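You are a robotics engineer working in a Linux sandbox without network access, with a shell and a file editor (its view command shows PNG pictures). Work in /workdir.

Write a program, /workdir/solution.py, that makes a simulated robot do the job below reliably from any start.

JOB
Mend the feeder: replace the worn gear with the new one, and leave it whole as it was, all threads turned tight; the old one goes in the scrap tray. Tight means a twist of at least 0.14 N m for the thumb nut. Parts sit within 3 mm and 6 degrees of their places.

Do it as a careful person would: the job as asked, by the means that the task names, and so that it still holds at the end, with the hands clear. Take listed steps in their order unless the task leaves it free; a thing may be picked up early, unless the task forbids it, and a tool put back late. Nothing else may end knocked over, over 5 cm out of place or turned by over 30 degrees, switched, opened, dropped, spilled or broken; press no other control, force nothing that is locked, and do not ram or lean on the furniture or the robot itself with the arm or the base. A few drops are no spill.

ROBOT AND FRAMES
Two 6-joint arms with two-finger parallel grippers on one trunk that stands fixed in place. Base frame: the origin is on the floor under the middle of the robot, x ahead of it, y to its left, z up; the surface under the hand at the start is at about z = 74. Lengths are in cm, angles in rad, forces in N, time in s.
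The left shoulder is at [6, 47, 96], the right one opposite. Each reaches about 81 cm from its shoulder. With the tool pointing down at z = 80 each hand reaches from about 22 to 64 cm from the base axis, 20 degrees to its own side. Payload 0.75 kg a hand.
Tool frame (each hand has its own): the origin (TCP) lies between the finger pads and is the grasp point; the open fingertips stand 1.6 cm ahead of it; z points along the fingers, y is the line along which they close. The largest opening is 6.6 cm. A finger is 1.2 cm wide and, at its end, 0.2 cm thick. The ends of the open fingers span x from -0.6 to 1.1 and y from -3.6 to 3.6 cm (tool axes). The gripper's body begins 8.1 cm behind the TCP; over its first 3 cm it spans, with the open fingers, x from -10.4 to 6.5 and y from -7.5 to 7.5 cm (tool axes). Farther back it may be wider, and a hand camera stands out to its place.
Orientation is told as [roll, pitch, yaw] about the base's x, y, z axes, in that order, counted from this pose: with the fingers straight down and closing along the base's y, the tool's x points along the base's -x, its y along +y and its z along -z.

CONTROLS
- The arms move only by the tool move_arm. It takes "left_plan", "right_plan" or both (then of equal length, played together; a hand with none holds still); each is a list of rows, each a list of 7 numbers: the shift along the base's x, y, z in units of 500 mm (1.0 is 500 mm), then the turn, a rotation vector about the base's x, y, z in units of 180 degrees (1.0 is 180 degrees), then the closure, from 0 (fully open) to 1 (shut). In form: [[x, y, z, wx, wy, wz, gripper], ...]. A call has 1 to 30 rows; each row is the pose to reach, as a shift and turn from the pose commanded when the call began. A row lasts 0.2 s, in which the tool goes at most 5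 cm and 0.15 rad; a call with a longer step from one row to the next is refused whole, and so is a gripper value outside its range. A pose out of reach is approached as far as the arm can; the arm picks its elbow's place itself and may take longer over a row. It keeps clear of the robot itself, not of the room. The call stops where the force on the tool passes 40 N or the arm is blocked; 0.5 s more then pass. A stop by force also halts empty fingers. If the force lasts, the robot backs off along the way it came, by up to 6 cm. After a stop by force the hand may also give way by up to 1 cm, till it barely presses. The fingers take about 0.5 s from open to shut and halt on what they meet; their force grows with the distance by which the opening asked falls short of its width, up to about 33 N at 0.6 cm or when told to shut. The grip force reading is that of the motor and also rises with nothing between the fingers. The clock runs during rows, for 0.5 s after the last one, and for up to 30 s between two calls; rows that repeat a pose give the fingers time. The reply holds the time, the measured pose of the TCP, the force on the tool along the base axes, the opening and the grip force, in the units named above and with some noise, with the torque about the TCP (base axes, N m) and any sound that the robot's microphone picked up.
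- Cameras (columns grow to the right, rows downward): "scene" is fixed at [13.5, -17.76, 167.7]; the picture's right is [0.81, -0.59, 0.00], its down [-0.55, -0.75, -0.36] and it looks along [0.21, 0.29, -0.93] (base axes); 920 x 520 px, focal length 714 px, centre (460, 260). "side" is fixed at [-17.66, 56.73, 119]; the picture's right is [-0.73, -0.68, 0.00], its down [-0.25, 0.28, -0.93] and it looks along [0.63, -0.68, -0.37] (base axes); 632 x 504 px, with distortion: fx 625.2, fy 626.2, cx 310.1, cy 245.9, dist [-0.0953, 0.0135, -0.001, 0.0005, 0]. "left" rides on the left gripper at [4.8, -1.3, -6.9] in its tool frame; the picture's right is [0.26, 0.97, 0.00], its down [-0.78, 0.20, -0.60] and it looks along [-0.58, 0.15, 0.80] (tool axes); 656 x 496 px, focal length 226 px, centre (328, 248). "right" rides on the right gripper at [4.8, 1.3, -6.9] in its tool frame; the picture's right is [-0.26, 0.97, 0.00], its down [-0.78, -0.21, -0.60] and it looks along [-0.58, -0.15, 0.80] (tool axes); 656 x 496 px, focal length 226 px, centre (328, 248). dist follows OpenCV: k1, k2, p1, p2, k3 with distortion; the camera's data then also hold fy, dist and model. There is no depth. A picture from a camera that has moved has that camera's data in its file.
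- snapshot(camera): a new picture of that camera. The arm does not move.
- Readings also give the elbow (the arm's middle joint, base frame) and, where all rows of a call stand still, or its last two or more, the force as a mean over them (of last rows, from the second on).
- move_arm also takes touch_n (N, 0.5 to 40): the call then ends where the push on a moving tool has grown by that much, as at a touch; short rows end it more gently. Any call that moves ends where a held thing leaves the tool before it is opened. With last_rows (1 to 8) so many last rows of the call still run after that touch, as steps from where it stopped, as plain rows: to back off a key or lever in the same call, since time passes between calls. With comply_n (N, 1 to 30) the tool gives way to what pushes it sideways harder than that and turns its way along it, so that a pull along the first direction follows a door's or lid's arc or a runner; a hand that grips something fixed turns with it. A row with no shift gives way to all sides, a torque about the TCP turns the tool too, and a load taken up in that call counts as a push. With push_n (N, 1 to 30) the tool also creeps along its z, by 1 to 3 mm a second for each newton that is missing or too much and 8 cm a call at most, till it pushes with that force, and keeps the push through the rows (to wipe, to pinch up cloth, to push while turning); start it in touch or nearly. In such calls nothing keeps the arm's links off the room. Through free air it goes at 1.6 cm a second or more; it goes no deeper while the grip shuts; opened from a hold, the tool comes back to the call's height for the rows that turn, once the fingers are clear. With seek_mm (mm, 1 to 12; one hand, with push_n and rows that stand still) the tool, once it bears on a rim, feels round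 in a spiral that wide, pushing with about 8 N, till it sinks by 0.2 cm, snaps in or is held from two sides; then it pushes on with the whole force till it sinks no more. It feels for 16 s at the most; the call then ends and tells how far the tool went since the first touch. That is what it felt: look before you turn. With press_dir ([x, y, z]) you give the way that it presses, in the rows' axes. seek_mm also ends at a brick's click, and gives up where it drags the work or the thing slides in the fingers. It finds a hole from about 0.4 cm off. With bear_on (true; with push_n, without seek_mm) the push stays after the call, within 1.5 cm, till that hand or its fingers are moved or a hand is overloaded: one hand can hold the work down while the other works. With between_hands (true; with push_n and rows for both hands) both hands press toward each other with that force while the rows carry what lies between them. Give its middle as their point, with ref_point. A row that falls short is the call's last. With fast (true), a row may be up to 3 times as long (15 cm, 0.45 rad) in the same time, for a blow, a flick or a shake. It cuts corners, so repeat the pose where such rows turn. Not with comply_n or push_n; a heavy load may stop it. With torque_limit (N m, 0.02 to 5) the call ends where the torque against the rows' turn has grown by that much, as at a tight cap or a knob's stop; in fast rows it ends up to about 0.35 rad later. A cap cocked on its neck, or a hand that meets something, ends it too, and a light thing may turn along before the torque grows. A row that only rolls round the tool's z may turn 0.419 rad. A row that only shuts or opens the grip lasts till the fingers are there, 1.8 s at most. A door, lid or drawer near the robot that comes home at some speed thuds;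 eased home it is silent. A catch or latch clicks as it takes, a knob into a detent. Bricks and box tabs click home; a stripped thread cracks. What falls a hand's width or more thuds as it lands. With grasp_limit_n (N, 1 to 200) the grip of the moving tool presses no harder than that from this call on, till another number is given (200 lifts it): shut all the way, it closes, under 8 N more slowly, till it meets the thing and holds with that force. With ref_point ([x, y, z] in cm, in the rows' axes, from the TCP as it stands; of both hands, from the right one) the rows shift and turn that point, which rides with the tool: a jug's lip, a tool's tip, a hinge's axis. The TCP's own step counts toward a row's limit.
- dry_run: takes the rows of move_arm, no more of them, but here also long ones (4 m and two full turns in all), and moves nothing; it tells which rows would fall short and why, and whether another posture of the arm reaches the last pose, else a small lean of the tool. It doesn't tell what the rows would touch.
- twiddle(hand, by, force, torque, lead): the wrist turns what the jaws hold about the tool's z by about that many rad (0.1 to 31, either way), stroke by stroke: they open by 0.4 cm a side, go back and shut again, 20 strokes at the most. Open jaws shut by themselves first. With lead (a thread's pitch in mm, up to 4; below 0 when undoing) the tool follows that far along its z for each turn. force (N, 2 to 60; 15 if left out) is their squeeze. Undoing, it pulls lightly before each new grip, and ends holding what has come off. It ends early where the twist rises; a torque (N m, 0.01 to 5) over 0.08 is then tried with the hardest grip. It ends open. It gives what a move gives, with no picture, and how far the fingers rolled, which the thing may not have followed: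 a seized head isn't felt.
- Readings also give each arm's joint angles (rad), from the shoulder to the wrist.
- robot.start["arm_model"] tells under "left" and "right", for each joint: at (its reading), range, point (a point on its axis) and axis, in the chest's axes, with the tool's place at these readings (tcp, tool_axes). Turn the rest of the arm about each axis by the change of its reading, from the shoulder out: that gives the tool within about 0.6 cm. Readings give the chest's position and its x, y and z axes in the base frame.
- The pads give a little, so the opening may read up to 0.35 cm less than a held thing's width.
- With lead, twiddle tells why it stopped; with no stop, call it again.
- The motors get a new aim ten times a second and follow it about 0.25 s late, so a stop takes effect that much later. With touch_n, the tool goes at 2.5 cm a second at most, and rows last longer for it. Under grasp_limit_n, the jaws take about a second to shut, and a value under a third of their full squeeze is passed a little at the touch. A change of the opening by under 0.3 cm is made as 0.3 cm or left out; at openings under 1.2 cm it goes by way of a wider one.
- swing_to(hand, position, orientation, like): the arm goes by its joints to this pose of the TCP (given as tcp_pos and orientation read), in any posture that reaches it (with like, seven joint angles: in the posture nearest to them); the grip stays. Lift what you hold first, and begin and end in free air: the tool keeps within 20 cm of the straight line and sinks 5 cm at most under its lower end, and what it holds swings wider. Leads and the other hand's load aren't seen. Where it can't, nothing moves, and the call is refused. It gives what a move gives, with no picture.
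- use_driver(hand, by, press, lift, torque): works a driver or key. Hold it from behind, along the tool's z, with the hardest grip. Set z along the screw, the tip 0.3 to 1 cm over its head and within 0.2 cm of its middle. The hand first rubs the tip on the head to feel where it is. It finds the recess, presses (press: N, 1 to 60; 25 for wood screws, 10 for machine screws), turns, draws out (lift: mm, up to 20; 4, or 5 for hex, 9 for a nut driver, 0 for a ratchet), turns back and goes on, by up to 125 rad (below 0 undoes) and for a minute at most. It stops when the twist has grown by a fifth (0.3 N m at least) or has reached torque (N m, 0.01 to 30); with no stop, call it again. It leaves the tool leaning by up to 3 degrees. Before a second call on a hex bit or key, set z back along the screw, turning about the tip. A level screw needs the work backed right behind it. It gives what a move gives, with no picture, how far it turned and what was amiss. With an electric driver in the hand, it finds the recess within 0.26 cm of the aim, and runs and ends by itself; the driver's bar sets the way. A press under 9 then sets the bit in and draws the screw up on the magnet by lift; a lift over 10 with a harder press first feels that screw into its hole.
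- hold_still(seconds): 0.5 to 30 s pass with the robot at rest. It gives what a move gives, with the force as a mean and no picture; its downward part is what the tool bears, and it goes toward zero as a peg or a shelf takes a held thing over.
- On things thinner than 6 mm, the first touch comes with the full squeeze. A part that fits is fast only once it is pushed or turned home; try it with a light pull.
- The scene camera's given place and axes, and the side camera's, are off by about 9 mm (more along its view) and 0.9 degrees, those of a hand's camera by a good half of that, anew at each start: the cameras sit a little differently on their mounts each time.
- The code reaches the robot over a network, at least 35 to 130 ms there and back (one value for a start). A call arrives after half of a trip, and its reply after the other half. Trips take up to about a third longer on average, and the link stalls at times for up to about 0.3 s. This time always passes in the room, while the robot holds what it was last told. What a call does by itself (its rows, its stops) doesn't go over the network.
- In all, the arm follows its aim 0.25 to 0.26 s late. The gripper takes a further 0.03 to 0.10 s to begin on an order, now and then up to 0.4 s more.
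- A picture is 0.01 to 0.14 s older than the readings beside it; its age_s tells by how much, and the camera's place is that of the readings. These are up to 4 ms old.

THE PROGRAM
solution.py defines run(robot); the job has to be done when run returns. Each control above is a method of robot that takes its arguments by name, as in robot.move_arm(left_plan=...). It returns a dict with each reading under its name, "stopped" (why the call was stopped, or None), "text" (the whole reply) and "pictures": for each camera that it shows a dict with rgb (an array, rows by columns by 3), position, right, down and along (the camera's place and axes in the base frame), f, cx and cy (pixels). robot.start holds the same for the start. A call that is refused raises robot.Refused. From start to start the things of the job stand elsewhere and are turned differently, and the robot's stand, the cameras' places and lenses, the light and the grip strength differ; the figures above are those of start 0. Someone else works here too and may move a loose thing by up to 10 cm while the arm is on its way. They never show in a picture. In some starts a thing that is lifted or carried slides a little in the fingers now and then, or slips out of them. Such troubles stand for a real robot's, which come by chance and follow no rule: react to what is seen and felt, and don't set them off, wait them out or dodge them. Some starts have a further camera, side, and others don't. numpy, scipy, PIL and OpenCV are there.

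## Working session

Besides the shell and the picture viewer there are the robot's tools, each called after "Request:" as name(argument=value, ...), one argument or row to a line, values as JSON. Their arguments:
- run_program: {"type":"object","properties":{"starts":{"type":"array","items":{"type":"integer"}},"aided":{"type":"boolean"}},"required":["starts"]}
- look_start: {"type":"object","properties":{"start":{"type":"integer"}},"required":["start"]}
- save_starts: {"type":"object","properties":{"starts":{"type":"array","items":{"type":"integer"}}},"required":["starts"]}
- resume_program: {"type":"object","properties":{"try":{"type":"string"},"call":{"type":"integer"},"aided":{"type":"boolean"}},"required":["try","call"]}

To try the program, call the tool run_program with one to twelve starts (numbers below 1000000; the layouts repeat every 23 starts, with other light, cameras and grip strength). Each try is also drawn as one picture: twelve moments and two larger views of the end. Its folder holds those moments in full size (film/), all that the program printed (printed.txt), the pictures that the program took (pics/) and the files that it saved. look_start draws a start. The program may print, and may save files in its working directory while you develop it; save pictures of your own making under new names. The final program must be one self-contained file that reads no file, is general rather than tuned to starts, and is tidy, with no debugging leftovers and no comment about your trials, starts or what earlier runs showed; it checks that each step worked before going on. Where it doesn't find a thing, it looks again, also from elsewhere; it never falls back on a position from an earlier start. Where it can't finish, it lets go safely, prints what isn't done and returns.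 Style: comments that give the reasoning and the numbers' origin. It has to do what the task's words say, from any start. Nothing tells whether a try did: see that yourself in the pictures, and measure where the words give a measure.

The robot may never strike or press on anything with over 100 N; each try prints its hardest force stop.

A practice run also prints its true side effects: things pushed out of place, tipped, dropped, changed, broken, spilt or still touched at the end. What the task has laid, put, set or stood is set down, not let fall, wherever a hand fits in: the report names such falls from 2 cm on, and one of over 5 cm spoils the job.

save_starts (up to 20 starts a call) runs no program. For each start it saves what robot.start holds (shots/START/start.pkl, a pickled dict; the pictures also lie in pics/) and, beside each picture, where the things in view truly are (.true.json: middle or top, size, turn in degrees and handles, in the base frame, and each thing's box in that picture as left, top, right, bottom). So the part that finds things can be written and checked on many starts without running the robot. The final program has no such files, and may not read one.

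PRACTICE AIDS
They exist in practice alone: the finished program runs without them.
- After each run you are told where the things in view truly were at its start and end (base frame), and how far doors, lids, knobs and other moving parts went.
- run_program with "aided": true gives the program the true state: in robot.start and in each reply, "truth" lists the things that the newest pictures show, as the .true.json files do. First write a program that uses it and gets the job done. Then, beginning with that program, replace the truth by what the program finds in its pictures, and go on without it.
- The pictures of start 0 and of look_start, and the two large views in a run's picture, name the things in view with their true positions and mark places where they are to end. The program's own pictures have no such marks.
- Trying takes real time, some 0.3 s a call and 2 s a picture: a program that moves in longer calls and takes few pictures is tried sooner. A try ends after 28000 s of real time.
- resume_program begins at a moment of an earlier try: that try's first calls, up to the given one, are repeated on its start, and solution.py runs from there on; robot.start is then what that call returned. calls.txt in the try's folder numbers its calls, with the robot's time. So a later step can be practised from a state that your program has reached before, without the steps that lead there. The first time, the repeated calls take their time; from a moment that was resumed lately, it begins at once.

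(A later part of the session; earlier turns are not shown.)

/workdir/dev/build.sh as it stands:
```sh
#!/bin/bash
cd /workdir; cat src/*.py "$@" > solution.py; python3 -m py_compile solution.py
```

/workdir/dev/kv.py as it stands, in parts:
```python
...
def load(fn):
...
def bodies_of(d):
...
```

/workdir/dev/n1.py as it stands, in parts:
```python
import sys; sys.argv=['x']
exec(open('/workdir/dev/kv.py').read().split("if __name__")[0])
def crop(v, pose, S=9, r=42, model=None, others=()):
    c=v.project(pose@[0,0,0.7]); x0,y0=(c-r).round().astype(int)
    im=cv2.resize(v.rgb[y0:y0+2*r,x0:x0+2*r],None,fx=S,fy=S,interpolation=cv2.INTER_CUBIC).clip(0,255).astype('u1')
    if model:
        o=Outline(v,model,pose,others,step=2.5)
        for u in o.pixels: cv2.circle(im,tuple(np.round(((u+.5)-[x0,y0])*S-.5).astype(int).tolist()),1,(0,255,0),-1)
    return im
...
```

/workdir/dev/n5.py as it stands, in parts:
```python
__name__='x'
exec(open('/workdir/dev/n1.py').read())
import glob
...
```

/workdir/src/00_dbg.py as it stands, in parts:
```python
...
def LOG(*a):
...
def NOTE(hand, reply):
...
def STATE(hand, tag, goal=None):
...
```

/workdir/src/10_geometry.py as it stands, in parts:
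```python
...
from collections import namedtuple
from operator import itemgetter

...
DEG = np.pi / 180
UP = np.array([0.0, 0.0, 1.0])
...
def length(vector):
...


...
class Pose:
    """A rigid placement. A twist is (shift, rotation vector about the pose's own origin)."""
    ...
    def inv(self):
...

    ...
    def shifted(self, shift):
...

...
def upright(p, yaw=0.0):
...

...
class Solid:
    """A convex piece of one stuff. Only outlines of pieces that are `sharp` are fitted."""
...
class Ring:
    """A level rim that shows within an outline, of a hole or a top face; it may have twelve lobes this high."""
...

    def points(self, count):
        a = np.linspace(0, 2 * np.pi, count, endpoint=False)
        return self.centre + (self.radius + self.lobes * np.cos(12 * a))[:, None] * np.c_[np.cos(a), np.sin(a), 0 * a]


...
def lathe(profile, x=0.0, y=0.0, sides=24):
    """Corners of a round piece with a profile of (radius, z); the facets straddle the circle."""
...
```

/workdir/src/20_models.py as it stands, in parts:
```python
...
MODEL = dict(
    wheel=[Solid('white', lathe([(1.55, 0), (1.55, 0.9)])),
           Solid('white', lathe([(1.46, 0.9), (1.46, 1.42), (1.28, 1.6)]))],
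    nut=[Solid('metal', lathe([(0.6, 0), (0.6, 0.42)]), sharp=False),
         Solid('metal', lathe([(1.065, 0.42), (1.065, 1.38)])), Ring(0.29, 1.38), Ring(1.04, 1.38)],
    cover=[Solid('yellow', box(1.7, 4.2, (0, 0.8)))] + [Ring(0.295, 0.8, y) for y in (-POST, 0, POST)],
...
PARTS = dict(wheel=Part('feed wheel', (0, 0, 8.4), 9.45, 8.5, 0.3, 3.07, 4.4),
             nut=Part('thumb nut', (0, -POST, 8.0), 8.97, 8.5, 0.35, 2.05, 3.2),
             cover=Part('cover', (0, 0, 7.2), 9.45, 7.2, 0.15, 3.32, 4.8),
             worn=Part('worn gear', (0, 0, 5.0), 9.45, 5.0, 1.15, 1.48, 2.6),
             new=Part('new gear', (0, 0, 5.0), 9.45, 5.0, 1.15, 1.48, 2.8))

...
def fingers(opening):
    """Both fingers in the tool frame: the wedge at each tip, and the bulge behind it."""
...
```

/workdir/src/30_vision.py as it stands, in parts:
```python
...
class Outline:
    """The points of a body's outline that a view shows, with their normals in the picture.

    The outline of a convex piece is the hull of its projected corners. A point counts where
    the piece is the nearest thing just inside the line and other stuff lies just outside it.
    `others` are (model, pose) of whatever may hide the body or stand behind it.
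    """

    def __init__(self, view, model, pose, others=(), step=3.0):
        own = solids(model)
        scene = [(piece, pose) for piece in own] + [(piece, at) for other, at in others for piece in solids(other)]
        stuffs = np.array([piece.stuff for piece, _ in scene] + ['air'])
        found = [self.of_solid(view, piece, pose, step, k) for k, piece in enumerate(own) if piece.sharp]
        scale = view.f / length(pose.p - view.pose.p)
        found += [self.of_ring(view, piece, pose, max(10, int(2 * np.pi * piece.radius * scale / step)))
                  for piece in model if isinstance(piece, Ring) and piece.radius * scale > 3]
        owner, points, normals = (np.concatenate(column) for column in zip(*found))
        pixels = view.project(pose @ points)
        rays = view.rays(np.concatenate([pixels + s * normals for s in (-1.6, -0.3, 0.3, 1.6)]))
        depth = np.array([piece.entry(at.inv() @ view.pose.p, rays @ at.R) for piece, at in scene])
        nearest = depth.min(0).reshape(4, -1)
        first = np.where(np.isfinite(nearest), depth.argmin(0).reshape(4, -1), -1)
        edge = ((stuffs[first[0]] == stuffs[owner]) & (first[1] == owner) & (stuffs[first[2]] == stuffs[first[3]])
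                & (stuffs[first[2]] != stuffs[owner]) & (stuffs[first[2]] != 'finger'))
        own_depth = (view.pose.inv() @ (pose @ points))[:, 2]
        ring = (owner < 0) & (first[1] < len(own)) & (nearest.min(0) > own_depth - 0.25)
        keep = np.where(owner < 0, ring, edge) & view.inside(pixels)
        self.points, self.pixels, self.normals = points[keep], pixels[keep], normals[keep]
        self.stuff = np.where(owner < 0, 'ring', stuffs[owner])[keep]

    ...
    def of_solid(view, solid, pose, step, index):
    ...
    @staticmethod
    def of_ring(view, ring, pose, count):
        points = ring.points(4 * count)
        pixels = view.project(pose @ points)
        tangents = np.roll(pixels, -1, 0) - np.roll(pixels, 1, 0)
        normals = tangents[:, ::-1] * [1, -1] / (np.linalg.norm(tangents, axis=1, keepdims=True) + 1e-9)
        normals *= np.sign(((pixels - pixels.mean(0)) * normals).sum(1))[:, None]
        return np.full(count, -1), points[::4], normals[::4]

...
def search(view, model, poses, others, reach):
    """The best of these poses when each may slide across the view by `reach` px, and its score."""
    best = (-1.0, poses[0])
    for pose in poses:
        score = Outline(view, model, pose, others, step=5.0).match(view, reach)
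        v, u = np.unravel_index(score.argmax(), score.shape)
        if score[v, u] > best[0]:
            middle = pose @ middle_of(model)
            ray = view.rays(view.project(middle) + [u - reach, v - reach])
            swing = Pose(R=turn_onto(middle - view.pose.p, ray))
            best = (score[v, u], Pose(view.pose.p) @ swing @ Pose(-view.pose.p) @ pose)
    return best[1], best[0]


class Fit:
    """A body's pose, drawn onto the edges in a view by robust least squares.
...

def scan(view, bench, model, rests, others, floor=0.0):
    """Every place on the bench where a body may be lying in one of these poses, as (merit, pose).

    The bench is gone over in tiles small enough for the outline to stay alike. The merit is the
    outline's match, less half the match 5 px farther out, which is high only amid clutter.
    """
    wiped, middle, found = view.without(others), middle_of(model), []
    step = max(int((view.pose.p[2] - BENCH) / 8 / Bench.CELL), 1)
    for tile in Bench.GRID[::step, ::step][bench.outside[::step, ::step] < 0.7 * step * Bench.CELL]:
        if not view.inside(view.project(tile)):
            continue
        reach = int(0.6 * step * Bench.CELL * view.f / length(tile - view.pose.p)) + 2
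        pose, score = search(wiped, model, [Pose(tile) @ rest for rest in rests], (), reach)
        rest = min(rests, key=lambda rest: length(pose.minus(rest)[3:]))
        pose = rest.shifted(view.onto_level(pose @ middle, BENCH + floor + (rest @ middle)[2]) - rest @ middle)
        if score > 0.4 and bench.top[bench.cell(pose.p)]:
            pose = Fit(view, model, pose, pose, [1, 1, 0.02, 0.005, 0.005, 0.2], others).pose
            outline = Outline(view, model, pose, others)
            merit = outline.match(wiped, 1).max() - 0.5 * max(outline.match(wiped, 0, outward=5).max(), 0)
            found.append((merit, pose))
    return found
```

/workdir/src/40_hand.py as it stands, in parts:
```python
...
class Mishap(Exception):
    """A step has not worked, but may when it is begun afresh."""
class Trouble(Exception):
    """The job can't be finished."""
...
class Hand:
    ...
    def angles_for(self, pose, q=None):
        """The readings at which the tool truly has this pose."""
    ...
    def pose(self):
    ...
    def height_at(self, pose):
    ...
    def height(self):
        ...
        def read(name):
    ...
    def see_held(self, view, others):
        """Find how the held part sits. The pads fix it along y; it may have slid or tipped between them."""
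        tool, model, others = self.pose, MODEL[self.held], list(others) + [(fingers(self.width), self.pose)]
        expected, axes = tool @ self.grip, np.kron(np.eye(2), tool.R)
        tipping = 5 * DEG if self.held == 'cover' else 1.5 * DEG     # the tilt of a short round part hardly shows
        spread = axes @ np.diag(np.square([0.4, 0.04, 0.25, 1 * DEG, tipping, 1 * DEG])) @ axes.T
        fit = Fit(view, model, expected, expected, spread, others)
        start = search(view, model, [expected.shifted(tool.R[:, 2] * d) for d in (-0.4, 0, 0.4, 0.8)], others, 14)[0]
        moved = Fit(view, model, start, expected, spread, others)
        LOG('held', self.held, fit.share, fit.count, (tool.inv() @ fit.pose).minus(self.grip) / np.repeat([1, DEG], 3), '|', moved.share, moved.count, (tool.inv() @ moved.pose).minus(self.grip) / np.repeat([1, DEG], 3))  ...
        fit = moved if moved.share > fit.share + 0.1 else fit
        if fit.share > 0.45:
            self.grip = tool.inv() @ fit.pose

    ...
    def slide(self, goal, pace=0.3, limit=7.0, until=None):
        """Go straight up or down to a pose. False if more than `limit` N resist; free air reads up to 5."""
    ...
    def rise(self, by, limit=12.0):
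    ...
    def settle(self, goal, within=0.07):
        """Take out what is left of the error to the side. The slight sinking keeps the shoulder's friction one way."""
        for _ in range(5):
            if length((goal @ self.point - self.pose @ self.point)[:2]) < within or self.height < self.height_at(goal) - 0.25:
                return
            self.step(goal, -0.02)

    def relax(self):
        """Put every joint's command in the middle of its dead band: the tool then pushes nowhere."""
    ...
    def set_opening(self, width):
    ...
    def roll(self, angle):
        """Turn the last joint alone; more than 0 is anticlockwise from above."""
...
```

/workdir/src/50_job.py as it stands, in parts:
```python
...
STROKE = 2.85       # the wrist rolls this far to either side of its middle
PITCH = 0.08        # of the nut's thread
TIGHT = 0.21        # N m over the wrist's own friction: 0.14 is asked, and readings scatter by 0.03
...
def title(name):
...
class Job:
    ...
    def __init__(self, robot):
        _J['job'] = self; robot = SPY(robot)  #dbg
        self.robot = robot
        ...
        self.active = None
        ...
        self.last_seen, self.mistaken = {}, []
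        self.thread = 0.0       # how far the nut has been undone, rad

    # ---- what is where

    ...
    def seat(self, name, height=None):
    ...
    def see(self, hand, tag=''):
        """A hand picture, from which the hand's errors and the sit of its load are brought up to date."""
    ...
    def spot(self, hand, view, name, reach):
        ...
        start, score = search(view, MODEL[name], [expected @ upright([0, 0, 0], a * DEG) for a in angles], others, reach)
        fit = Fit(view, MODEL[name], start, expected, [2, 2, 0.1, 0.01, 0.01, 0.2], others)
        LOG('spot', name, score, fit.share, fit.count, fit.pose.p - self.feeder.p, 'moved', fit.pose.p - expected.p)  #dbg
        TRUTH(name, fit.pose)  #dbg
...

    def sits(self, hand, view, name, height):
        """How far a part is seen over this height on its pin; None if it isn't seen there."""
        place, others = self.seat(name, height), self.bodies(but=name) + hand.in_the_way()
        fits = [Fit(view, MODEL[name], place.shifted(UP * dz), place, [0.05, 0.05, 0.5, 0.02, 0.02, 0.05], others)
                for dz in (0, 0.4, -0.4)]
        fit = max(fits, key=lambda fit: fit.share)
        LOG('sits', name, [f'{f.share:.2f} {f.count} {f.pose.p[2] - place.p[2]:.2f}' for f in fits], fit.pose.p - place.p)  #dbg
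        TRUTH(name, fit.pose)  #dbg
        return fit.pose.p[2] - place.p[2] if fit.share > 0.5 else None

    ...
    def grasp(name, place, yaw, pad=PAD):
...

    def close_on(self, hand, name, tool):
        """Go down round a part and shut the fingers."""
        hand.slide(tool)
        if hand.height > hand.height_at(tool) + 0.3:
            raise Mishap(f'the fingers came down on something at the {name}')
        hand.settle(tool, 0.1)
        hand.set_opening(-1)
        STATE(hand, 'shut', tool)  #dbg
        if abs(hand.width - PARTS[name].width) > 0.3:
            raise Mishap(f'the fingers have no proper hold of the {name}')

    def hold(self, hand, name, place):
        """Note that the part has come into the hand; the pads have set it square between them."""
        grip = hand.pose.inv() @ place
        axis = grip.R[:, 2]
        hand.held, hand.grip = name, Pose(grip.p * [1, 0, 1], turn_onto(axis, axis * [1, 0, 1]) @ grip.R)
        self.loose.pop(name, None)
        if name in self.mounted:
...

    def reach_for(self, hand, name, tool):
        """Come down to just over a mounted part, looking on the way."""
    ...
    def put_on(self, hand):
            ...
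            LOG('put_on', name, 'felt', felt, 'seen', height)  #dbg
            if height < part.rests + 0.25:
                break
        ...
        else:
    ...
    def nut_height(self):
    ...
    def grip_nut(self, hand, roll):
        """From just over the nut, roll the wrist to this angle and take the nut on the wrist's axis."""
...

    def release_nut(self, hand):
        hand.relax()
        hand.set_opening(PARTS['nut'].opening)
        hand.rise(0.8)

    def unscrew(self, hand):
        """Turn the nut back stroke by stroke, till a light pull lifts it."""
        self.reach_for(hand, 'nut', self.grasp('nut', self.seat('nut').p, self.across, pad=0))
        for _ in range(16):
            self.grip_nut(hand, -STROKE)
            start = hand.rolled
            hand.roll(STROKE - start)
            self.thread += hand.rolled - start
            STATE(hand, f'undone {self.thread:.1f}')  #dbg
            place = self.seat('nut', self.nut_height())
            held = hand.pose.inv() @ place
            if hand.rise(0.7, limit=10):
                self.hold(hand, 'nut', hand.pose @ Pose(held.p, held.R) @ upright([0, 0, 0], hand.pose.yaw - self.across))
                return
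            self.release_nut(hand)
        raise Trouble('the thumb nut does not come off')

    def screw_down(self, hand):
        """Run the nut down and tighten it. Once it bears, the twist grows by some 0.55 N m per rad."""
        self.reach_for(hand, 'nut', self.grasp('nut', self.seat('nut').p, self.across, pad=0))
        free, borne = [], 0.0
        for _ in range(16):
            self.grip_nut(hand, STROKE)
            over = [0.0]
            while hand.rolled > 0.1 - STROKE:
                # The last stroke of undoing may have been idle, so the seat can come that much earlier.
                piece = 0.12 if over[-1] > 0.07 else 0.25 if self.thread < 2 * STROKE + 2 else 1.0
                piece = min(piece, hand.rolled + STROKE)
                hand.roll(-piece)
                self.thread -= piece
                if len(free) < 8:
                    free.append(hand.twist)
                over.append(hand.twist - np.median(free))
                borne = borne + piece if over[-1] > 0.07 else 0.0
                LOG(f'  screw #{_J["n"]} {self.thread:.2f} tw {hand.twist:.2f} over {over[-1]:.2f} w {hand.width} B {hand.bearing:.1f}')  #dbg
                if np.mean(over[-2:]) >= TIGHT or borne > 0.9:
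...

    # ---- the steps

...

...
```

```bash
cd /workdir && python3 - <<'E'
def sub(p, a, b):
    s=open(p).read(); assert s.count(a)==1, (p,a,s.count(a)); open(p,'w').write(s.replace(a,b))
sub('src/10_geometry.py','''    def points(self, count):
        a = np.linspace(0, 2 * np.pi, count, endpoint=False)
        return self.centre + (self.radius + self.lobes * np.cos(12 * a))[:, None] * np.c_[np.cos(a), np.sin(a), 0 * a]
''','''    def points(self, count, lobed):
        a = np.linspace(0, 2 * np.pi, count, endpoint=False)
        radii = self.radius + lobed * self.lobes * np.cos(12 * a)
        return self.centre + radii[:, None] * np.c_[np.cos(a), np.sin(a), 0 * a]
''')
sub('src/20_models.py','''Solid('metal', lathe([(1.065, 0.42), (1.065, 1.38)])), Ring(0.29, 1.38), Ring(1.04, 1.38)],''',
'''Solid('metal', lathe([(1.06, 0.42), (1.06, 1.4)])), Ring(0.345, 1.4), Ring(1.015, 1.4, lobes=0.05)],''')
sub('src/20_models.py','''5.0, 1.15, 1.48, 2.6''','5.0, 1.3, 1.48, 2.6')
sub('src/20_models.py','''5.0, 1.15, 1.48, 2.8''','5.0, 1.3, 1.48, 2.8')
sub('src/20_models.py','''8.5, 0.35, 2.05''','8.5, 0.5, 2.05')
sub('src/30_vision.py','''    `others` are (model, pose) of whatever may hide the body or stand behind it.
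    """

    def __init__(self, view, model, pose, others=(), step=3.0):''','''    `others` are (model, pose) of whatever may hide the body or stand behind it. A `fine` outline
    has its points 3 px apart, not 5; from close by it shows the nut's lobes, and leaves out its
    flank, which is a mirror.
    """

    def __init__(self, view, model, pose, others=(), fine=True):''')
sub('src/30_vision.py','''        found = [self.of_solid(view, piece, pose, step, k) for k, piece in enumerate(own) if piece.sharp]
        scale = view.f / length(pose.p - view.pose.p)
        found += [self.of_ring(view, piece, pose, max(10, int(2 * np.pi * piece.radius * scale / step)))
''','''        scale = view.f / length(pose.p - view.pose.p)
        step, close = 3.0 if fine else 5.0, fine and scale > 13
        found = [self.of_solid(view, piece, pose, step, k) for k, piece in enumerate(own)
                 if piece.sharp and not (close and piece.stuff == 'metal')]
        found += [self.of_ring(view, piece, pose, max(10, int(2 * np.pi * piece.radius * scale / step)), close)
''')
sub('src/30_vision.py','''    def of_ring(view, ring, pose, count):
        points = ring.points(4 * count)''','''    def of_ring(view, ring, pose, count, lobed):
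        points = ring.points(4 * count, lobed)''')
sub('src/30_vision.py','others, step=5.0)','others, fine=False)')
sub('src/30_vision.py','''def scan(view''','''def fit_part(view, name, starts, expected, spread, others):
    """The best fit of a part from these starts. The nut is tried at three turns within the pitch of its lobes."""
    spins = [upright([0, 0, 0], angle * DEG) for angle in ((0, -10, 10) if name == 'nut' else (0,))]
    return max((Fit(view, MODEL[name], start @ spin, expected @ spin, spread, others) for start in starts for spin in spins),
               key=attrgetter('share'))


def scan(view''')
sub('src/10_geometry.py','import itemgetter','import attrgetter, itemgetter')
sub('dev/kv.py',',step=2.5)',')')
sub('dev/n1.py',',step=2.5)',')')

sub('src/40_hand.py','''        spread = axes @ np.diag(np.square([0.4, 0.04, 0.25, 1 * DEG, tipping, 1 * DEG])) @ axes.T
        fit = Fit(view, model, expected, expected, spread, others)
''','''        spinning = 5 * DEG if self.held == 'nut' else 1 * DEG
        spread = axes @ np.diag(np.square([0.4, 0.04, 0.25, 1 * DEG, tipping, spinning])) @ axes.T
        fit = fit_part(view, self.held, [expected], expected, spread, others)
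''')
sub('src/40_hand.py','''        moved = Fit(view, model, start, expected, spread, others)
''','''        moved = fit_part(view, self.held, [start], expected, spread, others)
''')
sub('src/40_hand.py','''        """Take out what is left of the error to the side. The slight sinking keeps the shoulder's friction one way."""
        for _ in range(5):
            if length((goal @ self.point - self.pose @ self.point)[:2]) < within or self.height < self.height_at(goal) - 0.25:
                return
            self.step(goal, -0.02)
''','''        """Take out what is left of the error. Near full stretch a step may overshoot by 0.6 cm in height.

        Where the height is good, a slight sinking keeps the shoulder's friction one way.
        """
        for attempt in range(12):
            miss = goal @ self.point - self.pose @ self.point
            level = abs(miss[2]) < 0.17 + 0.01 * attempt
            if level and length(miss[:2]) < within + 0.01 * attempt or self.bearing > 8:
                return
            self.step(goal, -0.02 if level else 0.7 * miss[2])
''')

sub('src/50_job.py','''        fit = Fit(view, MODEL[name], start, expected, [2, 2, 0.1, 0.01, 0.01, 0.2], others)
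''','''        fit = fit_part(view, name, [start], expected, [2, 2, 0.1, 0.01, 0.01, 0.2], others)
''')
sub('src/50_job.py','''        fits = [Fit(view, MODEL[name], place.shifted(UP * dz), place, [0.05, 0.05, 0.5, 0.02, 0.02, 0.05], others)
                for dz in (0, 0.4, -0.4)]
        fit = max(fits, key=lambda fit: fit.share)
        LOG('sits', name, [f'{f.share:.2f} {f.count} {f.pose.p[2] - place.p[2]:.2f}' for f in fits], fit.pose.p - place.p)  #dbg
''','''        starts = [place.shifted(UP * dz) for dz in (0, 0.4, -0.4)]
        fit = fit_part(view, name, starts, place, [0.05, 0.05, 0.5, 0.02, 0.02, 0.08], others)
        LOG('sits', name, fit.share, fit.count, fit.pose.p - place.p)  #dbg
''')
s=open('src/50_job.py').read()
a=s.index("    def close_on("); b=s.index("    def hold(")
s=s[:a]+'''    def close_on(self, hand, name, tool):
        """Go down round a part and shut the fingers. On a gear's teeth they are too low: it is taken by its hub."""
        hand.slide(tool)
        if hand.height > hand.height_at(tool) + 0.5:
            raise Mishap(f'the fingers came down on something at the {title(name)}')
        for higher in (0, 0.3):
            hand.settle(tool.shifted(UP * higher), 0.1)
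            hand.set_opening(-1)
            STATE(hand, 'shut', tool)  #dbg
            if abs(hand.width - PARTS[name].width) < 0.3:
                return
            if name not in ('worn', 'new') or abs(hand.width - TEETH) > 0.2:
                break
            hand.set_opening(PARTS[name].opening)
        raise Mishap(f'the fingers have no proper hold of the {title(name)}')

'''+s[b:]
a=s.index("    def release_nut("); b=s.index("    # ---- the steps")
s=s[:a]+'''    def release_nut(self, hand):
        hand.relax()
        hand.set_opening(PARTS['nut'].opening)

    def unscrew(self, hand):
        """Turn the nut back stroke by stroke, till a light pull lifts it."""
        self.reach_for(hand, 'nut', self.grasp('nut', self.seat('nut').p, self.across, pad=0))
        for _ in range(16):
            self.grip_nut(hand, -STROKE)
            start = hand.rolled
            hand.roll(STROKE - start)
            self.thread += hand.rolled - start
            STATE(hand, f'undone {self.thread:.1f}')  #dbg
            place = self.seat('nut', self.nut_height())
            held = hand.pose.inv() @ place
            if hand.rise(0.7, limit=10):
                self.hold(hand, 'nut', hand.pose @ Pose(held.p, held.R) @ upright([0, 0, 0], hand.pose.yaw - self.across))
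                return
            self.release_nut(hand)
        raise Trouble('the thumb nut does not come off')

    def turn_nut(self, hand, angle):
        """Turn the gripped nut clockwise, and tell the twist beyond the wrist's friction.

        That friction is the usual reading, as the nut runs freely nearly all the way.
        """
        hand.roll(-angle)
        self.thread -= angle
        self.twists.append(hand.twist)
        LOG(f'  screw #{_J["n"]} {self.thread:.2f} tw {hand.twist:.2f} over {hand.twist - np.median(self.twists[:30]):.2f} w {hand.width} B {hand.bearing:.1f} z {hand.height:.2f}')  #dbg
        return hand.twist - np.median(self.twists[:30])

    def stroke_down(self, hand):
        """One stroke; True if it ended early on the nut's twist. Once the nut bears, that grows by 0.55 N m per rad.

        Pads that slip under it would walk off the nut after a radian, so that ends the stroke too.
        """
        self.grip_nut(hand, STROKE)
        over, hard = [0.0] * 8, False
        while hand.rolled > 0.1 - STROKE and not hard:
            # The last stroke of undoing may have been idle, so the seat can come that much earlier.
            angle = 0.1 if max(over[-2:]) > 0.07 else 0.25 if self.thread < 2 * STROKE + 1 else 1.0
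            over.append(self.turn_nut(hand, min(angle, hand.rolled + STROKE)))
            hard = np.median(over[-3:]) >= TIGHT or min(over[-8:]) > 0.07
        self.release_nut(hand)
        return hard

    def screw_down(self, hand):
        """Run the nut down till it is hard to turn, see that it is down, and try its twist with a fresh grip."""
        tool = self.grasp('nut', self.seat('nut').p, self.across, pad=0)
        self.reach_for(hand, 'nut', tool)
        for _ in range(20):
            if not self.stroke_down(hand):
                continue
            hand.rise(1.5)
            hand.roll(hand.sign * hand.angles_for(tool)[5] - hand.rolled)
            gap = self.sits(hand, self.see(hand, 'nut_tight'), 'nut', None)
            if gap is None or gap > 0.15:
                continue
            self.grip_nut(hand, hand.rolled)
            twist = np.median([self.turn_nut(hand, 0.03) for _ in range(6)][1:])
            self.release_nut(hand)
            LOG('PROBE', twist)  #dbg
            if twist >= TIGHT - 0.03:
                hand.rise(1.5)
                return
        raise Trouble('the thumb nut does not get tight')

'''+s[b:]
s=s.replace('''        self.thread = 0.0       # how far the nut has been undone, rad
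''','''        self.thread = 0.0       # how far the nut has been undone, rad
        self.twists = []        # what the wrist has read in running it down
''').replace('''PITCH = 0.08''','''TEETH = 1.94        # what the fingers read on a gear's teeth
PITCH = 0.08''')
open('src/50_job.py','w').write(s)
E
dev/build.sh; cat > dev/n6.py <<'E'
__name__='x'
exec(open('/workdir/dev/n1.py').read())
import glob
np.set_printoptions(precision=2,suppress=True,linewidth=200)
for fn in sorted(glob.glob('runs/01[45]_start*/k*nut_[abl]*')):
    d,v=load(fn); F=Pose(*d['F'])
    t=[t for t in d['truth'] if 'nut' in t['name']]
    if not t or d['held']: continue
    t=t[0]
    if t['tilt']>5 or t['centre'][2]>76: continue
    s=int(fn.split('start')[1].split('/')[0]); F0={1:(51,10),21:(46,5),20:(46,10),6:(46,10),7:(46,-5)}[s]
    P=F@upright(np.array(t['centre'])-[*F0,74.7],0)
    oth=[b for b in bodies_of(d) if b[0] is not MODEL['nut']]
    if length(P.p-v.pose.p)>20: continue
    st,sc=search(v,MODEL['nut'],[P.shifted([.3,.2,0])],oth,25)
    f=fit_part(v,'nut',[st],P.shifted([.3,.2,0]),[2,2,.1,.01,.01,.2],oth)
    print(fn[5:],'%.2f %.2f'%(sc,f.share),f.count,f.pose.p-P.p, '%.1f'%length(P.p-v.pose.p))
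E
python3 dev/n6.py
```

```text
014_start6/k011_nut_left.pkl 0.82 1.00 48 [0.03 0.08 0.02] 13.2
014_start7/k011_nut_left.pkl 0.87 0.98 47 [-0.1  -0.02 -0.04] 13.1
014_start7/k038_nut_a.pkl 0.69 0.97 33 [0.   0.05 0.01] 15.5
014_start7/k044_nut_a.pkl 0.00 0.00 0 [ 2.25  1.91 -1.33] 19.5
014_start7/k047_nut_a.pkl 0.00 0.00 0 [ 2.24  1.91 -1.33] 19.4
014_start7/k054_nut_a.pkl 0.00 0.00 0 [ 2.23  1.91 -1.33] 19.4
014_start7/k057_nut_a.pkl 0.00 0.00 0 [ 1.92  2.37 -1.12] 19.4
015_start1/k011_nut_left.pkl 0.80 0.92 47 [ 0.09 -0.02 -0.02] 12.3
015_start1/k032_nut_a.pkl 0.77 0.94 45 [ 0.12 -0.01 -0.06] 13.0
015_start1/k033_nut_b.pkl 0.74 0.93 53 [ 0.14  0.03 -0.03] 10.9
015_start20/k011_nut_left.pkl 0.74 0.90 44 [-0.02  0.12 -0.03] 12.7
015_start20/k045_nut_a.pkl 0.85 0.93 40 [-0.02  0.05 -0.05] 14.5
015_start20/k047_nut_a.pkl 0.72 0.85 41 [-0.08  0.07 -0.03] 13.1
015_start20/k048_nut_b.pkl 0.74 0.88 50 [ 0.01  0.   -0.04] 11.0
015_start21/k011_nut_left.pkl 0.70 0.90 44 [-0.02  0.01 -0.03] 12.6
015_start21/k032_nut_a.pkl 0.61 0.88 43 [-0.11  0.04  0.  ] 12.9
015_start21/k033_nut_b.pkl 0.77 0.91 53 [-0.09 -0.07 -0.04] 10.8
015_start7/k011_nut_left.pkl 0.81 0.94 45 [-0.05 -0.01 -0.03] 13.1
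015_start7/k047_nut_a.pkl 0.82 0.91 40 [ 0.01  0.07 -0.02] 14.2
015_start7/k048_nut_b.pkl 0.82 0.96 51 [-0.    0.02 -0.06] 11.8
```

```bash
cd /workdir && sed -i 's/if height < part.rests + 0.25:/if height < part.rests + 0.2:/' src/50_job.py && dev/build.sh && cat > dev/sum.sh <<'E'
#!/bin/bash
# sum.sh NNN : one block per start
for r in $(ls -d /workdir/runs/$1_start* | sort -t t -k3 -V); do
echo "== $(basename $r) $(grep -E '^(DONE|FAILED)' $r/log.txt) | $(grep '^put_on' $r/log.txt | awk '{printf "%s %s/%s ", $2, $4, $6}') | $(grep '^PROBE' $r/log.txt | tr '\n' ' ') thr $(grep '^  screw' $r/log.txt | tail -1 | awk '{print $3}')"
grep -E '^(MISHAP|NOTE)' $r/log.txt | grep -v "heard: a pop\|heard: pop\|heard: snap\|heard: a snap" | cut -c1-200 | head -${2:-8}
done
E
chmod +x dev/sum.sh; dev/sum.sh 015 4
```

```text
== 015_start1 DONE #558 | new 4.99/4.83 cover 7.15/7.14 nut 8.31/8.24 wheel 8.43/8.52  |  thr 20.66
== 015_start7 FAILED the thumb nut could not be brought to the feeder | new 4.93/4.97 cover 7.20/7.27 nut 8.66/8.67  |  thr 
MISHAP the fingers have no proper hold of the new #312
MISHAP the fingers have no proper hold of the new #339
MISHAP the fingers have no proper hold of the new #366
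MISHAP the nut has not stayed on #582
== 015_start20 DONE #682 | new 9.35/9.31 new 5.01/4.84 cover 9.31/9.29 cover 7.20/7.21 nut 8.40/8.37 wheel 8.59/8.62  |  thr 33.06
MISHAP the fingers have no proper hold of the new #349
MISHAP the thumb nut is not where it was #519
== 015_start21 DONE #512 | new 5.00/4.80 cover 7.23/7.21 nut 8.37/8.35 wheel 8.47/8.53  |  thr 26.38
```

Request:
run_program(
  starts=[0,2,3,4,5,8,9,10,11,12],
  aided=true,
)

```text
start 0: the program ran to its end; ended at 694 s after 669 calls; force stops 0; side effects: none; picture: runs/017_start0/film.png
truly, at the start (base frame, cm): new gear middle [28.9, 13.4, 75.4], turned -53.0 degrees; feeder cover middle [41.0, 5.0, 81.6], turned -90.0 degrees; thumb nut middle [41.0, 1.7, 82.7], turned -90.0 degrees; feed wheel middle [41.0, 5.0, 83.2], turned -90.0 degrees; worn gear middle [41.0, 5.0, 80.0], turned -90.0 degrees; scrap tray top [41.4, -10.9, 74.4], turned -109.0 degrees; scrap tray middle [41.4, -10.9, 75.1], turned -109.0 degrees; spares dish middle [28.9, 13.4, 74.6], turned -53.0 degrees; feeder leaflet middle [62.1, 1.6, 87.3], turned -91.0 degrees; blue fuse middle [37.5, 35.2, 75.8], turned -90.0 degrees; terminal block middle [43.0, 35.2, 75.8], turned -90.0 degrees
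truly, at the end (base frame, cm): new gear middle [41.0, 5.0, 80.0], turned -54.0 degrees; feeder cover middle [41.0, 5.0, 81.6], turned -90.0 degrees; thumb nut middle [41.0, 1.7, 82.7], turned 168.0 degrees; feed wheel middle [41.0, 5.0, 83.2], turned -90.0 degrees; worn gear middle [41.5, -10.8, 75.4], turned -70.0 degrees; scrap tray top [41.5, -10.8, 74.4], turned -109.0 degrees; red fuse middle [37.5, 40.8, 75.8], turned -90.0 degrees; blue fuse middle [37.5, 35.2, 75.8], turned -90.0 degrees; fan bridge middle [27.0, 59.0, 74.7], turned -87.0 degrees; terminal block middle [43.0, 40.8, 75.8], turned -90.0 degrees; terminal block middle [43.0, 35.2, 75.8], turned -90.0 degrees; module stand middle [43.0, 38.0, 74.7], turned -90.0 degrees; memory card middle [48.5, 38.0, 76.2], turned -90.0 degrees; printer controller middle [43.5, 59.0, 76.5], turned -90.0 degrees; spares dish middle [28.9, 13.4, 74.6], turned -53.0 degrees; scrap tray middle [41.5, -10.8, 75.1], turned -109.0 degrees
Trying again: the worn gear slipped out of the fingers.
Trying again: the cover is not where it was.

start 2: the program ran to its end; ended at 703 s after 675 calls; force stops 0; side effects: none; picture: runs/017_start2/film.png
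truly, at the start (base frame, cm): new gear middle [33.4, 24.8, 75.4], turned -58.0 degrees; feeder cover middle [41.0, 15.0, 81.6], turned -90.0 degrees; thumb nut middle [41.0, 11.7, 82.7], turned -90.0 degrees; feed wheel middle [41.0, 15.0, 83.2], turned -90.0 degrees; worn gear middle [41.0, 15.0, 80.0], turned -90.0 degrees; scrap tray top [34.8, 4.7, 74.4], turned -79.0 degrees; scrap tray middle [34.8, 4.7, 75.1], turned -79.0 degrees; blue fuse middle [37.5, 45.2, 75.8], turned -90.0 degrees; terminal block middle [43.0, 45.2, 75.8], turned -90.0 degrees; red fuse middle [37.5, 50.8, 75.8], turned -90.0 degrees; memory card middle [48.5, 48.0, 76.2], turned -90.0 degrees; terminal block middle [43.0, 50.8, 75.8], turned -90.0 degrees; module stand middle [43.0, 48.0, 74.7], turned -90.0 degrees; spares dish middle [33.4, 24.8, 74.6], turned -58.0 degrees; feeder leaflet middle [65.9, 22.3, 87.3], turned -90.0 degrees
truly, at the end (base frame, cm): new gear middle [41.0, 15.0, 80.0], turned -58.0 degrees; feeder cover middle [41.1, 15.0, 81.6], turned -90.0 degrees; thumb nut middle [41.0, 11.7, 82.7], turned 168.0 degrees; feed wheel middle [41.0, 15.0, 83.2], turned -91.0 degrees; worn gear middle [34.7, 4.8, 75.4], turned -88.0 degrees; scrap tray top [34.8, 4.7, 74.4], turned -79.0 degrees; blue fuse middle [37.5, 45.2, 75.8], turned -90.0 degrees; red fuse middle [37.5, 50.8, 75.8], turned -90.0 degrees; terminal block middle [43.0, 45.2, 75.8], turned -90.0 degrees; terminal block middle [43.0, 50.8, 75.8], turned -90.0 degrees; module stand middle [43.0, 48.0, 74.7], turned -90.0 degrees; memory card middle [48.5, 48.0, 76.2], turned -90.0 degrees; spares dish middle [33.4, 24.8, 74.6], turned -58.0 degrees; fan bridge middle [27.0, 69.0, 74.7], turned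 -87.0 degrees; printer controller middle [43.5, 69.0, 76.5], turned -90.0 degrees

start 3: the program ran to its end; ended at 722 s after 683 calls; force stops 0; side effects: none; picture: runs/017_start3/film.png
truly, at the start (base frame, cm): new gear middle [37.9, 21.8, 75.4], turned -74.0 degrees; feeder cover middle [46.0, 15.0, 81.6], turned -90.0 degrees; thumb nut middle [46.0, 11.7, 82.7], turned -90.0 degrees; feed wheel middle [46.0, 15.0, 83.2], turned -90.0 degrees; worn gear middle [46.0, 15.0, 80.0], turned -90.0 degrees; scrap tray top [48.8, 2.4, 74.4], turned 43.0 degrees; spares dish middle [37.9, 21.8, 74.6], turned -74.0 degrees; scrap tray middle [48.8, 2.4, 75.1], turned 43.0 degrees; blue fuse middle [42.5, 45.2, 75.8], turned -90.0 degrees; terminal block middle [48.0, 45.2, 75.8], turned -90.0 degrees; red fuse middle [42.5, 50.8, 75.8], turned -90.0 degrees; module stand middle [48.0, 48.0, 74.7], turned -90.0 degrees; terminal block middle [48.0, 50.8, 75.8], turned -90.0 degrees; memory card middle [53.5, 48.0, 76.2], turned -90.0 degrees; feeder leaflet middle [69.9, 16.1, 87.3], turned -93.0 degrees
truly, at the end (base frame, cm): new gear middle [46.0, 15.0, 80.0], turned -74.0 degrees; feeder cover middle [46.1, 15.0, 81.6], turned -90.0 degrees; thumb nut middle [46.0, 11.7, 82.7], turned 167.0 degrees; feed wheel middle [46.0, 15.0, 83.2], turned -90.0 degrees; worn gear middle [47.7, 3.1, 75.4], turned -29.0 degrees; scrap tray top [48.8, 2.4, 74.4], turned 43.0 degrees; blue fuse middle [42.5, 45.2, 75.8], turned -90.0 degrees; red fuse middle [42.5, 50.8, 75.8], turned -90.0 degrees; terminal block middle [48.0, 45.2, 75.8], turned -90.0 degrees; terminal block middle [48.0, 50.8, 75.8], turned -90.0 degrees; module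 stand middle [48.0, 48.0, 74.7], turned -90.0 degrees; spares dish middle [37.9, 21.8, 74.6], turned -74.0 degrees; memory card middle [53.5, 48.0, 76.2], turned -90.0 degrees; fan bridge middle [32.0, 69.0, 74.7], turned -87.0 degrees; printer controller middle [48.5, 69.0, 76.5], turned -90.0 degrees

start 4: the program ran to its end; ended at 772 s after 743 calls; force stops 0; side effects: none; picture: runs/017_start4/film.png
truly, at the start (base frame, cm): new gear middle [27.4, 14.5, 75.4], turned -111.0 degrees; feeder cover middle [41.0, 0.0, 81.6], turned -90.0 degrees; thumb nut middle [41.0, -3.3, 82.7], turned -90.0 degrees; feed wheel middle [41.0, 0.0, 83.2], turned -90.0 degrees; worn gear middle [41.0, 0.0, 80.0], turned -90.0 degrees; scrap tray top [40.6, -13.6, 74.4], turned -106.0 degrees; spares dish middle [27.4, 14.5, 74.6], turned -111.0 degrees; scrap tray middle [40.6, -13.6, 75.1], turned -106.0 degrees; blue fuse middle [37.5, 30.2, 75.8], turned -90.0 degrees; terminal block middle [43.0, 30.2, 75.8], turned -90.0 degrees; red fuse middle [37.5, 35.8, 75.8], turned -90.0 degrees; module stand middle [43.0, 33.0, 74.7], turned -90.0 degrees; feeder leaflet middle [61.7, -0.4, 87.3], turned -90.0 degrees; terminal block middle [43.0, 35.8, 75.8], turned -90.0 degrees; memory card middle [48.5, 33.0, 76.2], turned -90.0 degrees
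truly, at the end (base frame, cm): new gear middle [41.0, 0.0, 80.0], turned -111.0 degrees; feeder cover middle [41.0, 0.0, 81.6], turned -90.0 degrees; thumb nut middle [41.0, -3.3, 82.7], turned 85.0 degrees; feed wheel middle [41.0, 0.0, 83.2], turned -91.0 degrees; worn gear middle [40.5, -13.6, 75.4], turned -90.0 degrees; scrap tray top [40.6, -13.6, 74.4], turned -106.0 degrees; fan bridge middle [27.0, 54.0, 74.7], turned -87.0 degrees; red fuse middle [37.5, 35.8, 75.8], turned -90.0 degrees; blue fuse middle [37.5, 30.2, 75.8], turned -90.0 degrees; terminal block middle [43.0, 35.8, 75.8], turned -90.0 degrees; printer controller middle [43.5, 54.0, 76.5], turned -90.0 degrees; terminal block middle [43.0, 30.2, 75.8], turned -90.0 degrees; module stand middle [43.0, 33.0, 74.7], turned -90.0 degrees; memory card middle [48.5, 33.0, 76.2], turned -90.0 degrees; stepper driver middle [38.5, 71.6, 75.7], turned -86.0 degrees; stepper driver middle [43.9, 71.6, 75.7], turned -98.0 degrees

start 5: the program ran to its end; ended at 773 s after 792 calls; force stops 0; side effects: none; picture: runs/017_start5/film.png
truly, at the start (base frame, cm): new gear middle [28.0, 16.0, 75.4], turned -65.0 degrees; feeder cover middle [41.0, 5.0, 81.6], turned -90.0 degrees; thumb nut middle [41.0, 1.7, 82.7], turned -90.0 degrees; feed wheel middle [41.0, 5.0, 83.2], turned -90.0 degrees; worn gear middle [41.0, 5.0, 80.0], turned -90.0 degrees; scrap tray top [31.5, 1.2, 74.4], turned -85.0 degrees; scrap tray middle [31.5, 1.2, 75.1], turned -85.0 degrees; blue fuse middle [37.5, 35.2, 75.8], turned -90.0 degrees; terminal block middle [43.0, 35.2, 75.8], turned -90.0 degrees; spares dish middle [28.0, 16.0, 74.6], turned -65.0 degrees; red fuse middle [37.5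, 40.8, 75.8], turned -90.0 degrees; terminal block middle [43.0, 40.8, 75.8], turned -90.0 degrees; memory card middle [48.5, 38.0, 76.2], turned -90.0 degrees; module stand middle [43.0, 38.0, 74.7], turned -90.0 degrees; feeder leaflet middle [64.0, 6.4, 87.3], turned -100.0 degrees
truly, at the end (base frame, cm): new gear middle [41.0, 5.0, 80.0], turned -66.0 degrees; feeder cover middle [41.1, 5.0, 81.6], turned -90.0 degrees; thumb nut middle [41.0, 1.7, 82.7], turned 148.0 degrees; feed wheel middle [41.0, 5.0, 83.2], turned 88.0 degrees; worn gear middle [31.6, 1.2, 75.4], turned -89.0 degrees; scrap tray top [31.5, 1.2, 74.4], turned -85.0 degrees; red fuse middle [37.5, 40.8, 75.8], turned -90.0 degrees; blue fuse middle [37.5, 35.2, 75.8], turned -90.0 degrees; terminal block middle [43.0, 40.8, 75.8], turned -90.0 degrees; fan bridge middle [27.0, 59.0, 74.7], turned -87.0 degrees; terminal block middle [43.0, 35.2, 75.8], turned -90.0 degrees; module stand middle [43.0, 38.0, 74.7], turned -90.0 degrees; memory card middle [48.5, 38.0, 76.2], turned -90.0 degrees; printer controller middle [43.5, 59.0, 76.5], turned -90.0 degrees; spares dish middle [27.9, 16.0, 74.6], turned -65.0 degrees
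Trying again: the wheel does not go on.

start 8: the program ran to its end; ended at 719 s after 655 calls; force stops 0; side effects: none; picture: runs/017_start8/film.png
truly, at the start (base frame, cm): new gear middle [30.3, 11.9, 75.4], turned -108.0 degrees; feeder cover middle [41.0, 0.0, 81.6], turned -90.0 degrees; thumb nut middle [41.0, -3.3, 82.7], turned -90.0 degrees; feed wheel middle [41.0, 0.0, 83.2], turned -90.0 degrees; worn gear middle [41.0, 0.0, 80.0], turned -90.0 degrees; scrap tray top [35.7, -16.1, 74.4], turned -76.0 degrees; spares dish middle [30.3, 11.9, 74.6], turned -108.0 degrees; blue fuse middle [37.5, 30.2, 75.8], turned -90.0 degrees; terminal block middle [43.0, 30.2, 75.8], turned -90.0 degrees; red fuse middle [37.5, 35.8, 75.8], turned -90.0 degrees; module stand middle [43.0, 33.0, 74.7], turned -90.0 degrees; memory card middle [48.5, 33.0, 76.2], turned -90.0 degrees; terminal block middle [43.0, 35.8, 75.8], turned -90.0 degrees; scrap tray middle [35.7, -16.1, 75.1], turned -76.0 degrees; feeder leaflet middle [66.6, 1.1, 87.3], turned -89.0 degrees
truly, at the end (base frame, cm): new gear middle [41.0, 0.0, 80.0], turned -110.0 degrees; feeder cover middle [41.0, 0.0, 81.6], turned -90.0 degrees; thumb nut middle [41.0, -3.3, 82.7], turned 75.0 degrees; feed wheel middle [41.0, 0.0, 83.2], turned -90.0 degrees; worn gear middle [35.8, -16.1, 75.4], turned -93.0 degrees; scrap tray top [35.7, -16.1, 74.4], turned -76.0 degrees; red fuse middle [37.5, 35.8, 75.8], turned -90.0 degrees; fan bridge middle [27.0, 54.0, 74.7], turned -87.0 degrees; blue fuse middle [37.5, 30.2, 75.8], turned -90.0 degrees; terminal block middle [43.0, 35.8, 75.8], turned -90.0 degrees; terminal block middle [43.0, 30.2, 75.8], turned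 -90.0 degrees; module stand middle [43.0, 33.0, 74.7], turned -90.0 degrees; printer controller middle [43.5, 54.0, 76.5], turned -90.0 degrees; memory card middle [48.5, 33.0, 76.2], turned -90.0 degrees; scrap tray middle [35.7, -16.1, 75.1], turned -76.0 degrees; spares dish middle [30.3, 11.9, 74.6], turned -108.0 degrees

start 9: the program ran to its end; ended at 870 s after 846 calls; force stops 0; side effects: none; picture: runs/017_start9/film.png
truly, at the start (base frame, cm): new gear middle [29.9, 15.5, 75.4], turned -106.0 degrees; feeder cover middle [46.0, 10.0, 81.6], turned -90.0 degrees; thumb nut middle [46.0, 6.7, 82.7], turned -90.0 degrees; feed wheel middle [46.0, 10.0, 83.2], turned -90.0 degrees; worn gear middle [46.0, 10.0, 80.0], turned -90.0 degrees; scrap tray top [43.6, -6.0, 74.4], turned -31.0 degrees; scrap tray middle [43.6, -6.0, 75.1], turned -31.0 degrees; spares dish middle [29.9, 15.5, 74.6], turned -106.0 degrees; blue fuse middle [42.5, 40.2, 75.8], turned -90.0 degrees; terminal block middle [48.0, 40.2, 75.8], turned -90.0 degrees; red fuse middle [42.5, 45.8, 75.8], turned -90.0 degrees; terminal block middle [48.0, 45.8, 75.8], turned -90.0 degrees; module stand middle [48.0, 43.0, 74.7], turned -90.0 degrees; memory card middle [53.5, 43.0, 76.2], turned -90.0 degrees
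truly, at the end (base frame, cm): new gear middle [46.0, 10.0, 80.0], turned -105.0 degrees; feeder cover middle [46.1, 10.0, 81.6], turned -90.0 degrees; thumb nut middle [46.0, 6.7, 82.7], turned -48.0 degrees; feed wheel middle [46.0, 10.0, 83.2], turned -89.0 degrees; worn gear middle [43.5, -5.8, 75.4], turned -87.0 degrees; scrap tray top [43.6, -6.0, 74.4], turned -31.0 degrees; red fuse middle [42.5, 45.8, 75.8], turned -90.0 degrees; blue fuse middle [42.5, 40.2, 75.8], turned -90.0 degrees; terminal block middle [48.0, 45.8, 75.8], turned -90.0 degrees; terminal block middle [48.0, 40.2, 75.8], turned -90.0 degrees; module stand middle [48.0, 43.0, 74.7], turned -90.0 degrees; fan bridge middle [32.0, 64.0, 74.7], turned -87.0 degrees; memory card middle [53.5, 43.0, 76.2], turned -90.0 degrees; spares dish middle [29.9, 15.5, 74.6], turned -106.0 degrees; printer controller middle [48.5, 64.0, 76.5], turned -90.0 degrees

start 10: the program ran to its end; ended at 895 s after 908 calls; force stops 0; side effects: none; picture: runs/017_start10/film.png
truly, at the start (base frame, cm): new gear middle [32.7, 9.4, 75.4], turned -90.0 degrees; feeder cover middle [41.0, 0.0, 81.6], turned -90.0 degrees; thumb nut middle [41.0, -3.3, 82.7], turned -90.0 degrees; feed wheel middle [41.0, 0.0, 83.2], turned -90.0 degrees; worn gear middle [41.0, 0.0, 80.0], turned -90.0 degrees; scrap tray top [33.9, -18.2, 74.4], turned -60.0 degrees; scrap tray middle [33.9, -18.2, 75.1], turned -60.0 degrees; spares dish middle [32.7, 9.4, 74.6], turned -90.0 degrees; blue fuse middle [37.5, 30.2, 75.8], turned -90.0 degrees; feeder leaflet middle [63.1, -2.3, 87.3], turned -99.0 degrees; terminal block middle [43.0, 30.2, 75.8], turned -90.0 degrees; red fuse middle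 [37.5, 35.8, 75.8], turned -90.0 degrees; module stand middle [43.0, 33.0, 74.7], turned -90.0 degrees; terminal block middle [43.0, 35.8, 75.8], turned -90.0 degrees; memory card middle [48.5, 33.0, 76.2], turned -90.0 degrees
truly, at the end (base frame, cm): new gear middle [41.0, 0.0, 80.0], turned -97.0 degrees; feeder cover middle [41.0, 0.0, 81.6], turned -90.0 degrees; thumb nut middle [41.0, -3.3, 82.7], turned 74.0 degrees; feed wheel middle [41.0, 0.0, 83.2], turned -104.0 degrees; worn gear middle [33.9, -18.1, 75.4], turned -90.0 degrees; scrap tray top [33.9, -18.2, 74.4], turned -60.0 degrees; fan bridge middle [27.0, 54.0, 74.7], turned -87.0 degrees; red fuse middle [37.5, 35.8, 75.8], turned -90.0 degrees; blue fuse middle [37.5, 30.2, 75.8], turned -90.0 degrees; terminal block middle [43.0, 35.8, 75.8], turned -90.0 degrees; terminal block middle [43.0, 30.2, 75.8], turned -90.0 degrees; module stand middle [43.0, 33.0, 74.7], turned -90.0 degrees; printer controller middle [43.5, 54.0, 76.5], turned -90.0 degrees; memory card middle [48.5, 33.0, 76.2], turned -90.0 degrees; scrap tray middle [33.9, -18.2, 75.1], turned -60.0 degrees; stepper driver middle [43.9, 71.6, 75.7], turned -98.0 degrees
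Trying again: the new does not go on.

start 11: the program ran to its end; ended at 671 s after 694 calls; force stops 0; side effects: none; picture: runs/017_start11/film.png
truly, at the start (base frame, cm): new gear middle [31.0, 28.2, 75.4], turned -62.0 degrees; feeder cover middle [46.0, 15.0, 81.6], turned -90.0 degrees; thumb nut middle [46.0, 11.7, 82.7], turned -90.0 degrees; feed wheel middle [46.0, 15.0, 83.2], turned -90.0 degrees; worn gear middle [46.0, 15.0, 80.0], turned -90.0 degrees; scrap tray top [43.5, 4.5, 74.4], turned -119.0 degrees; scrap tray middle [43.5, 4.5, 75.1], turned -119.0 degrees; spares dish middle [31.0, 28.2, 74.6], turned -62.0 degrees; blue fuse middle [42.5, 45.2, 75.8], turned -90.0 degrees; terminal block middle [48.0, 45.2, 75.8], turned -90.0 degrees; red fuse middle [42.5, 50.8, 75.8], turned -90.0 degrees; terminal block middle [48.0, 50.8, 75.8], turned -90.0 degrees; module stand middle [48.0, 48.0, 74.7], turned -90.0 degrees; memory card middle [53.5, 48.0, 76.2], turned -90.0 degrees
truly, at the end (base frame, cm): new gear middle [46.0, 15.0, 80.0], turned -62.0 degrees; feeder cover middle [46.0, 14.9, 81.6], turned -90.0 degrees; thumb nut middle [46.0, 11.7, 82.7], turned 177.0 degrees; feed wheel middle [46.0, 15.0, 83.2], turned -89.0 degrees; worn gear middle [43.8, 4.2, 75.4], turned -47.0 degrees; scrap tray top [43.5, 4.5, 74.4], turned -119.0 degrees; blue fuse middle [42.5, 45.2, 75.8], turned -90.0 degrees; red fuse middle [42.5, 50.8, 75.8], turned -90.0 degrees; spares dish middle [31.1, 28.2, 74.6], turned -62.0 degrees; terminal block middle [48.0, 45.2, 75.8], turned -90.0 degrees; terminal block middle [48.0, 50.8, 75.8], turned -90.0 degrees; module stand middle [48.0, 48.0, 74.7], turned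 -90.0 degrees; memory card middle [53.5, 48.0, 76.2], turned -90.0 degrees; fan bridge middle [32.0, 69.0, 74.7], turned -87.0 degrees; printer controller middle [48.5, 69.0, 76.5], turned -90.0 degrees

start 12: the program ran to its end; ended at 581 s after 553 calls; force stops 0; side effects: ff nut is still touched; picture: runs/017_start12/film.png
truly, at the start (base frame, cm): new gear middle [50.1, 26.4, 75.4], turned -118.0 degrees; feeder cover middle [46.0, 10.0, 81.6], turned -90.0 degrees; thumb nut middle [46.0, 6.7, 82.7], turned -90.0 degrees; feed wheel middle [46.0, 10.0, 83.2], turned -90.0 degrees; worn gear middle [46.0, 10.0, 80.0], turned -90.0 degrees; scrap tray top [33.3, 13.0, 74.4], turned 141.0 degrees; scrap tray middle [33.3, 13.0, 75.1], turned 141.0 degrees; blue fuse middle [42.5, 40.2, 75.8], turned -90.0 degrees; spares dish middle [50.1, 26.4, 74.6], turned -118.0 degrees; feeder leaflet middle [70.1, 8.0, 87.3], turned -88.0 degrees; terminal block middle [48.0, 40.2, 75.8], turned -90.0 degrees; red fuse middle [42.5, 45.8, 75.8], turned -90.0 degrees; terminal block middle [48.0, 45.8, 75.8], turned -90.0 degrees; module stand middle [48.0, 43.0, 74.7], turned -90.0 degrees; memory card middle [53.5, 43.0, 76.2], turned -90.0 degrees
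truly, at the end (base frame, cm): new gear middle [46.0, 10.0, 80.0], turned -118.0 degrees; feeder cover middle [46.1, 10.0, 81.6], turned -90.0 degrees; thumb nut middle [46.0, 6.7, 82.7], turned 179.0 degrees; feed wheel middle [39.5, 23.3, 74.8], turned -90.0 degrees; worn gear middle [33.2, 13.1, 75.4], turned -90.0 degrees; scrap tray top [33.3, 12.9, 74.4], turned 141.0 degrees; scrap tray middle [33.3, 12.9, 75.1], turned 141.0 degrees; spares dish middle [50.0, 26.4, 74.6], turned -118.0 degrees; feeder leaflet middle [70.1, 8.0, 87.3], turned -88.0 degrees; blue fuse middle [42.5, 40.2, 75.8], turned -90.0 degrees; terminal block middle [48.0, 40.2, 75.8], turned -90.0 degrees; module stand middle [48.0, 43.0, 74.7], turned -90.0 degrees; memory card middle [53.5, 43.0, 76.2], turned -90.0 degrees; red fuse middle [42.5, 45.8, 75.8], turned -90.0 degrees; terminal block middle [48.0, 45.8, 75.8], turned -90.0 degrees
Not finished: the left wrist was stopped.
```

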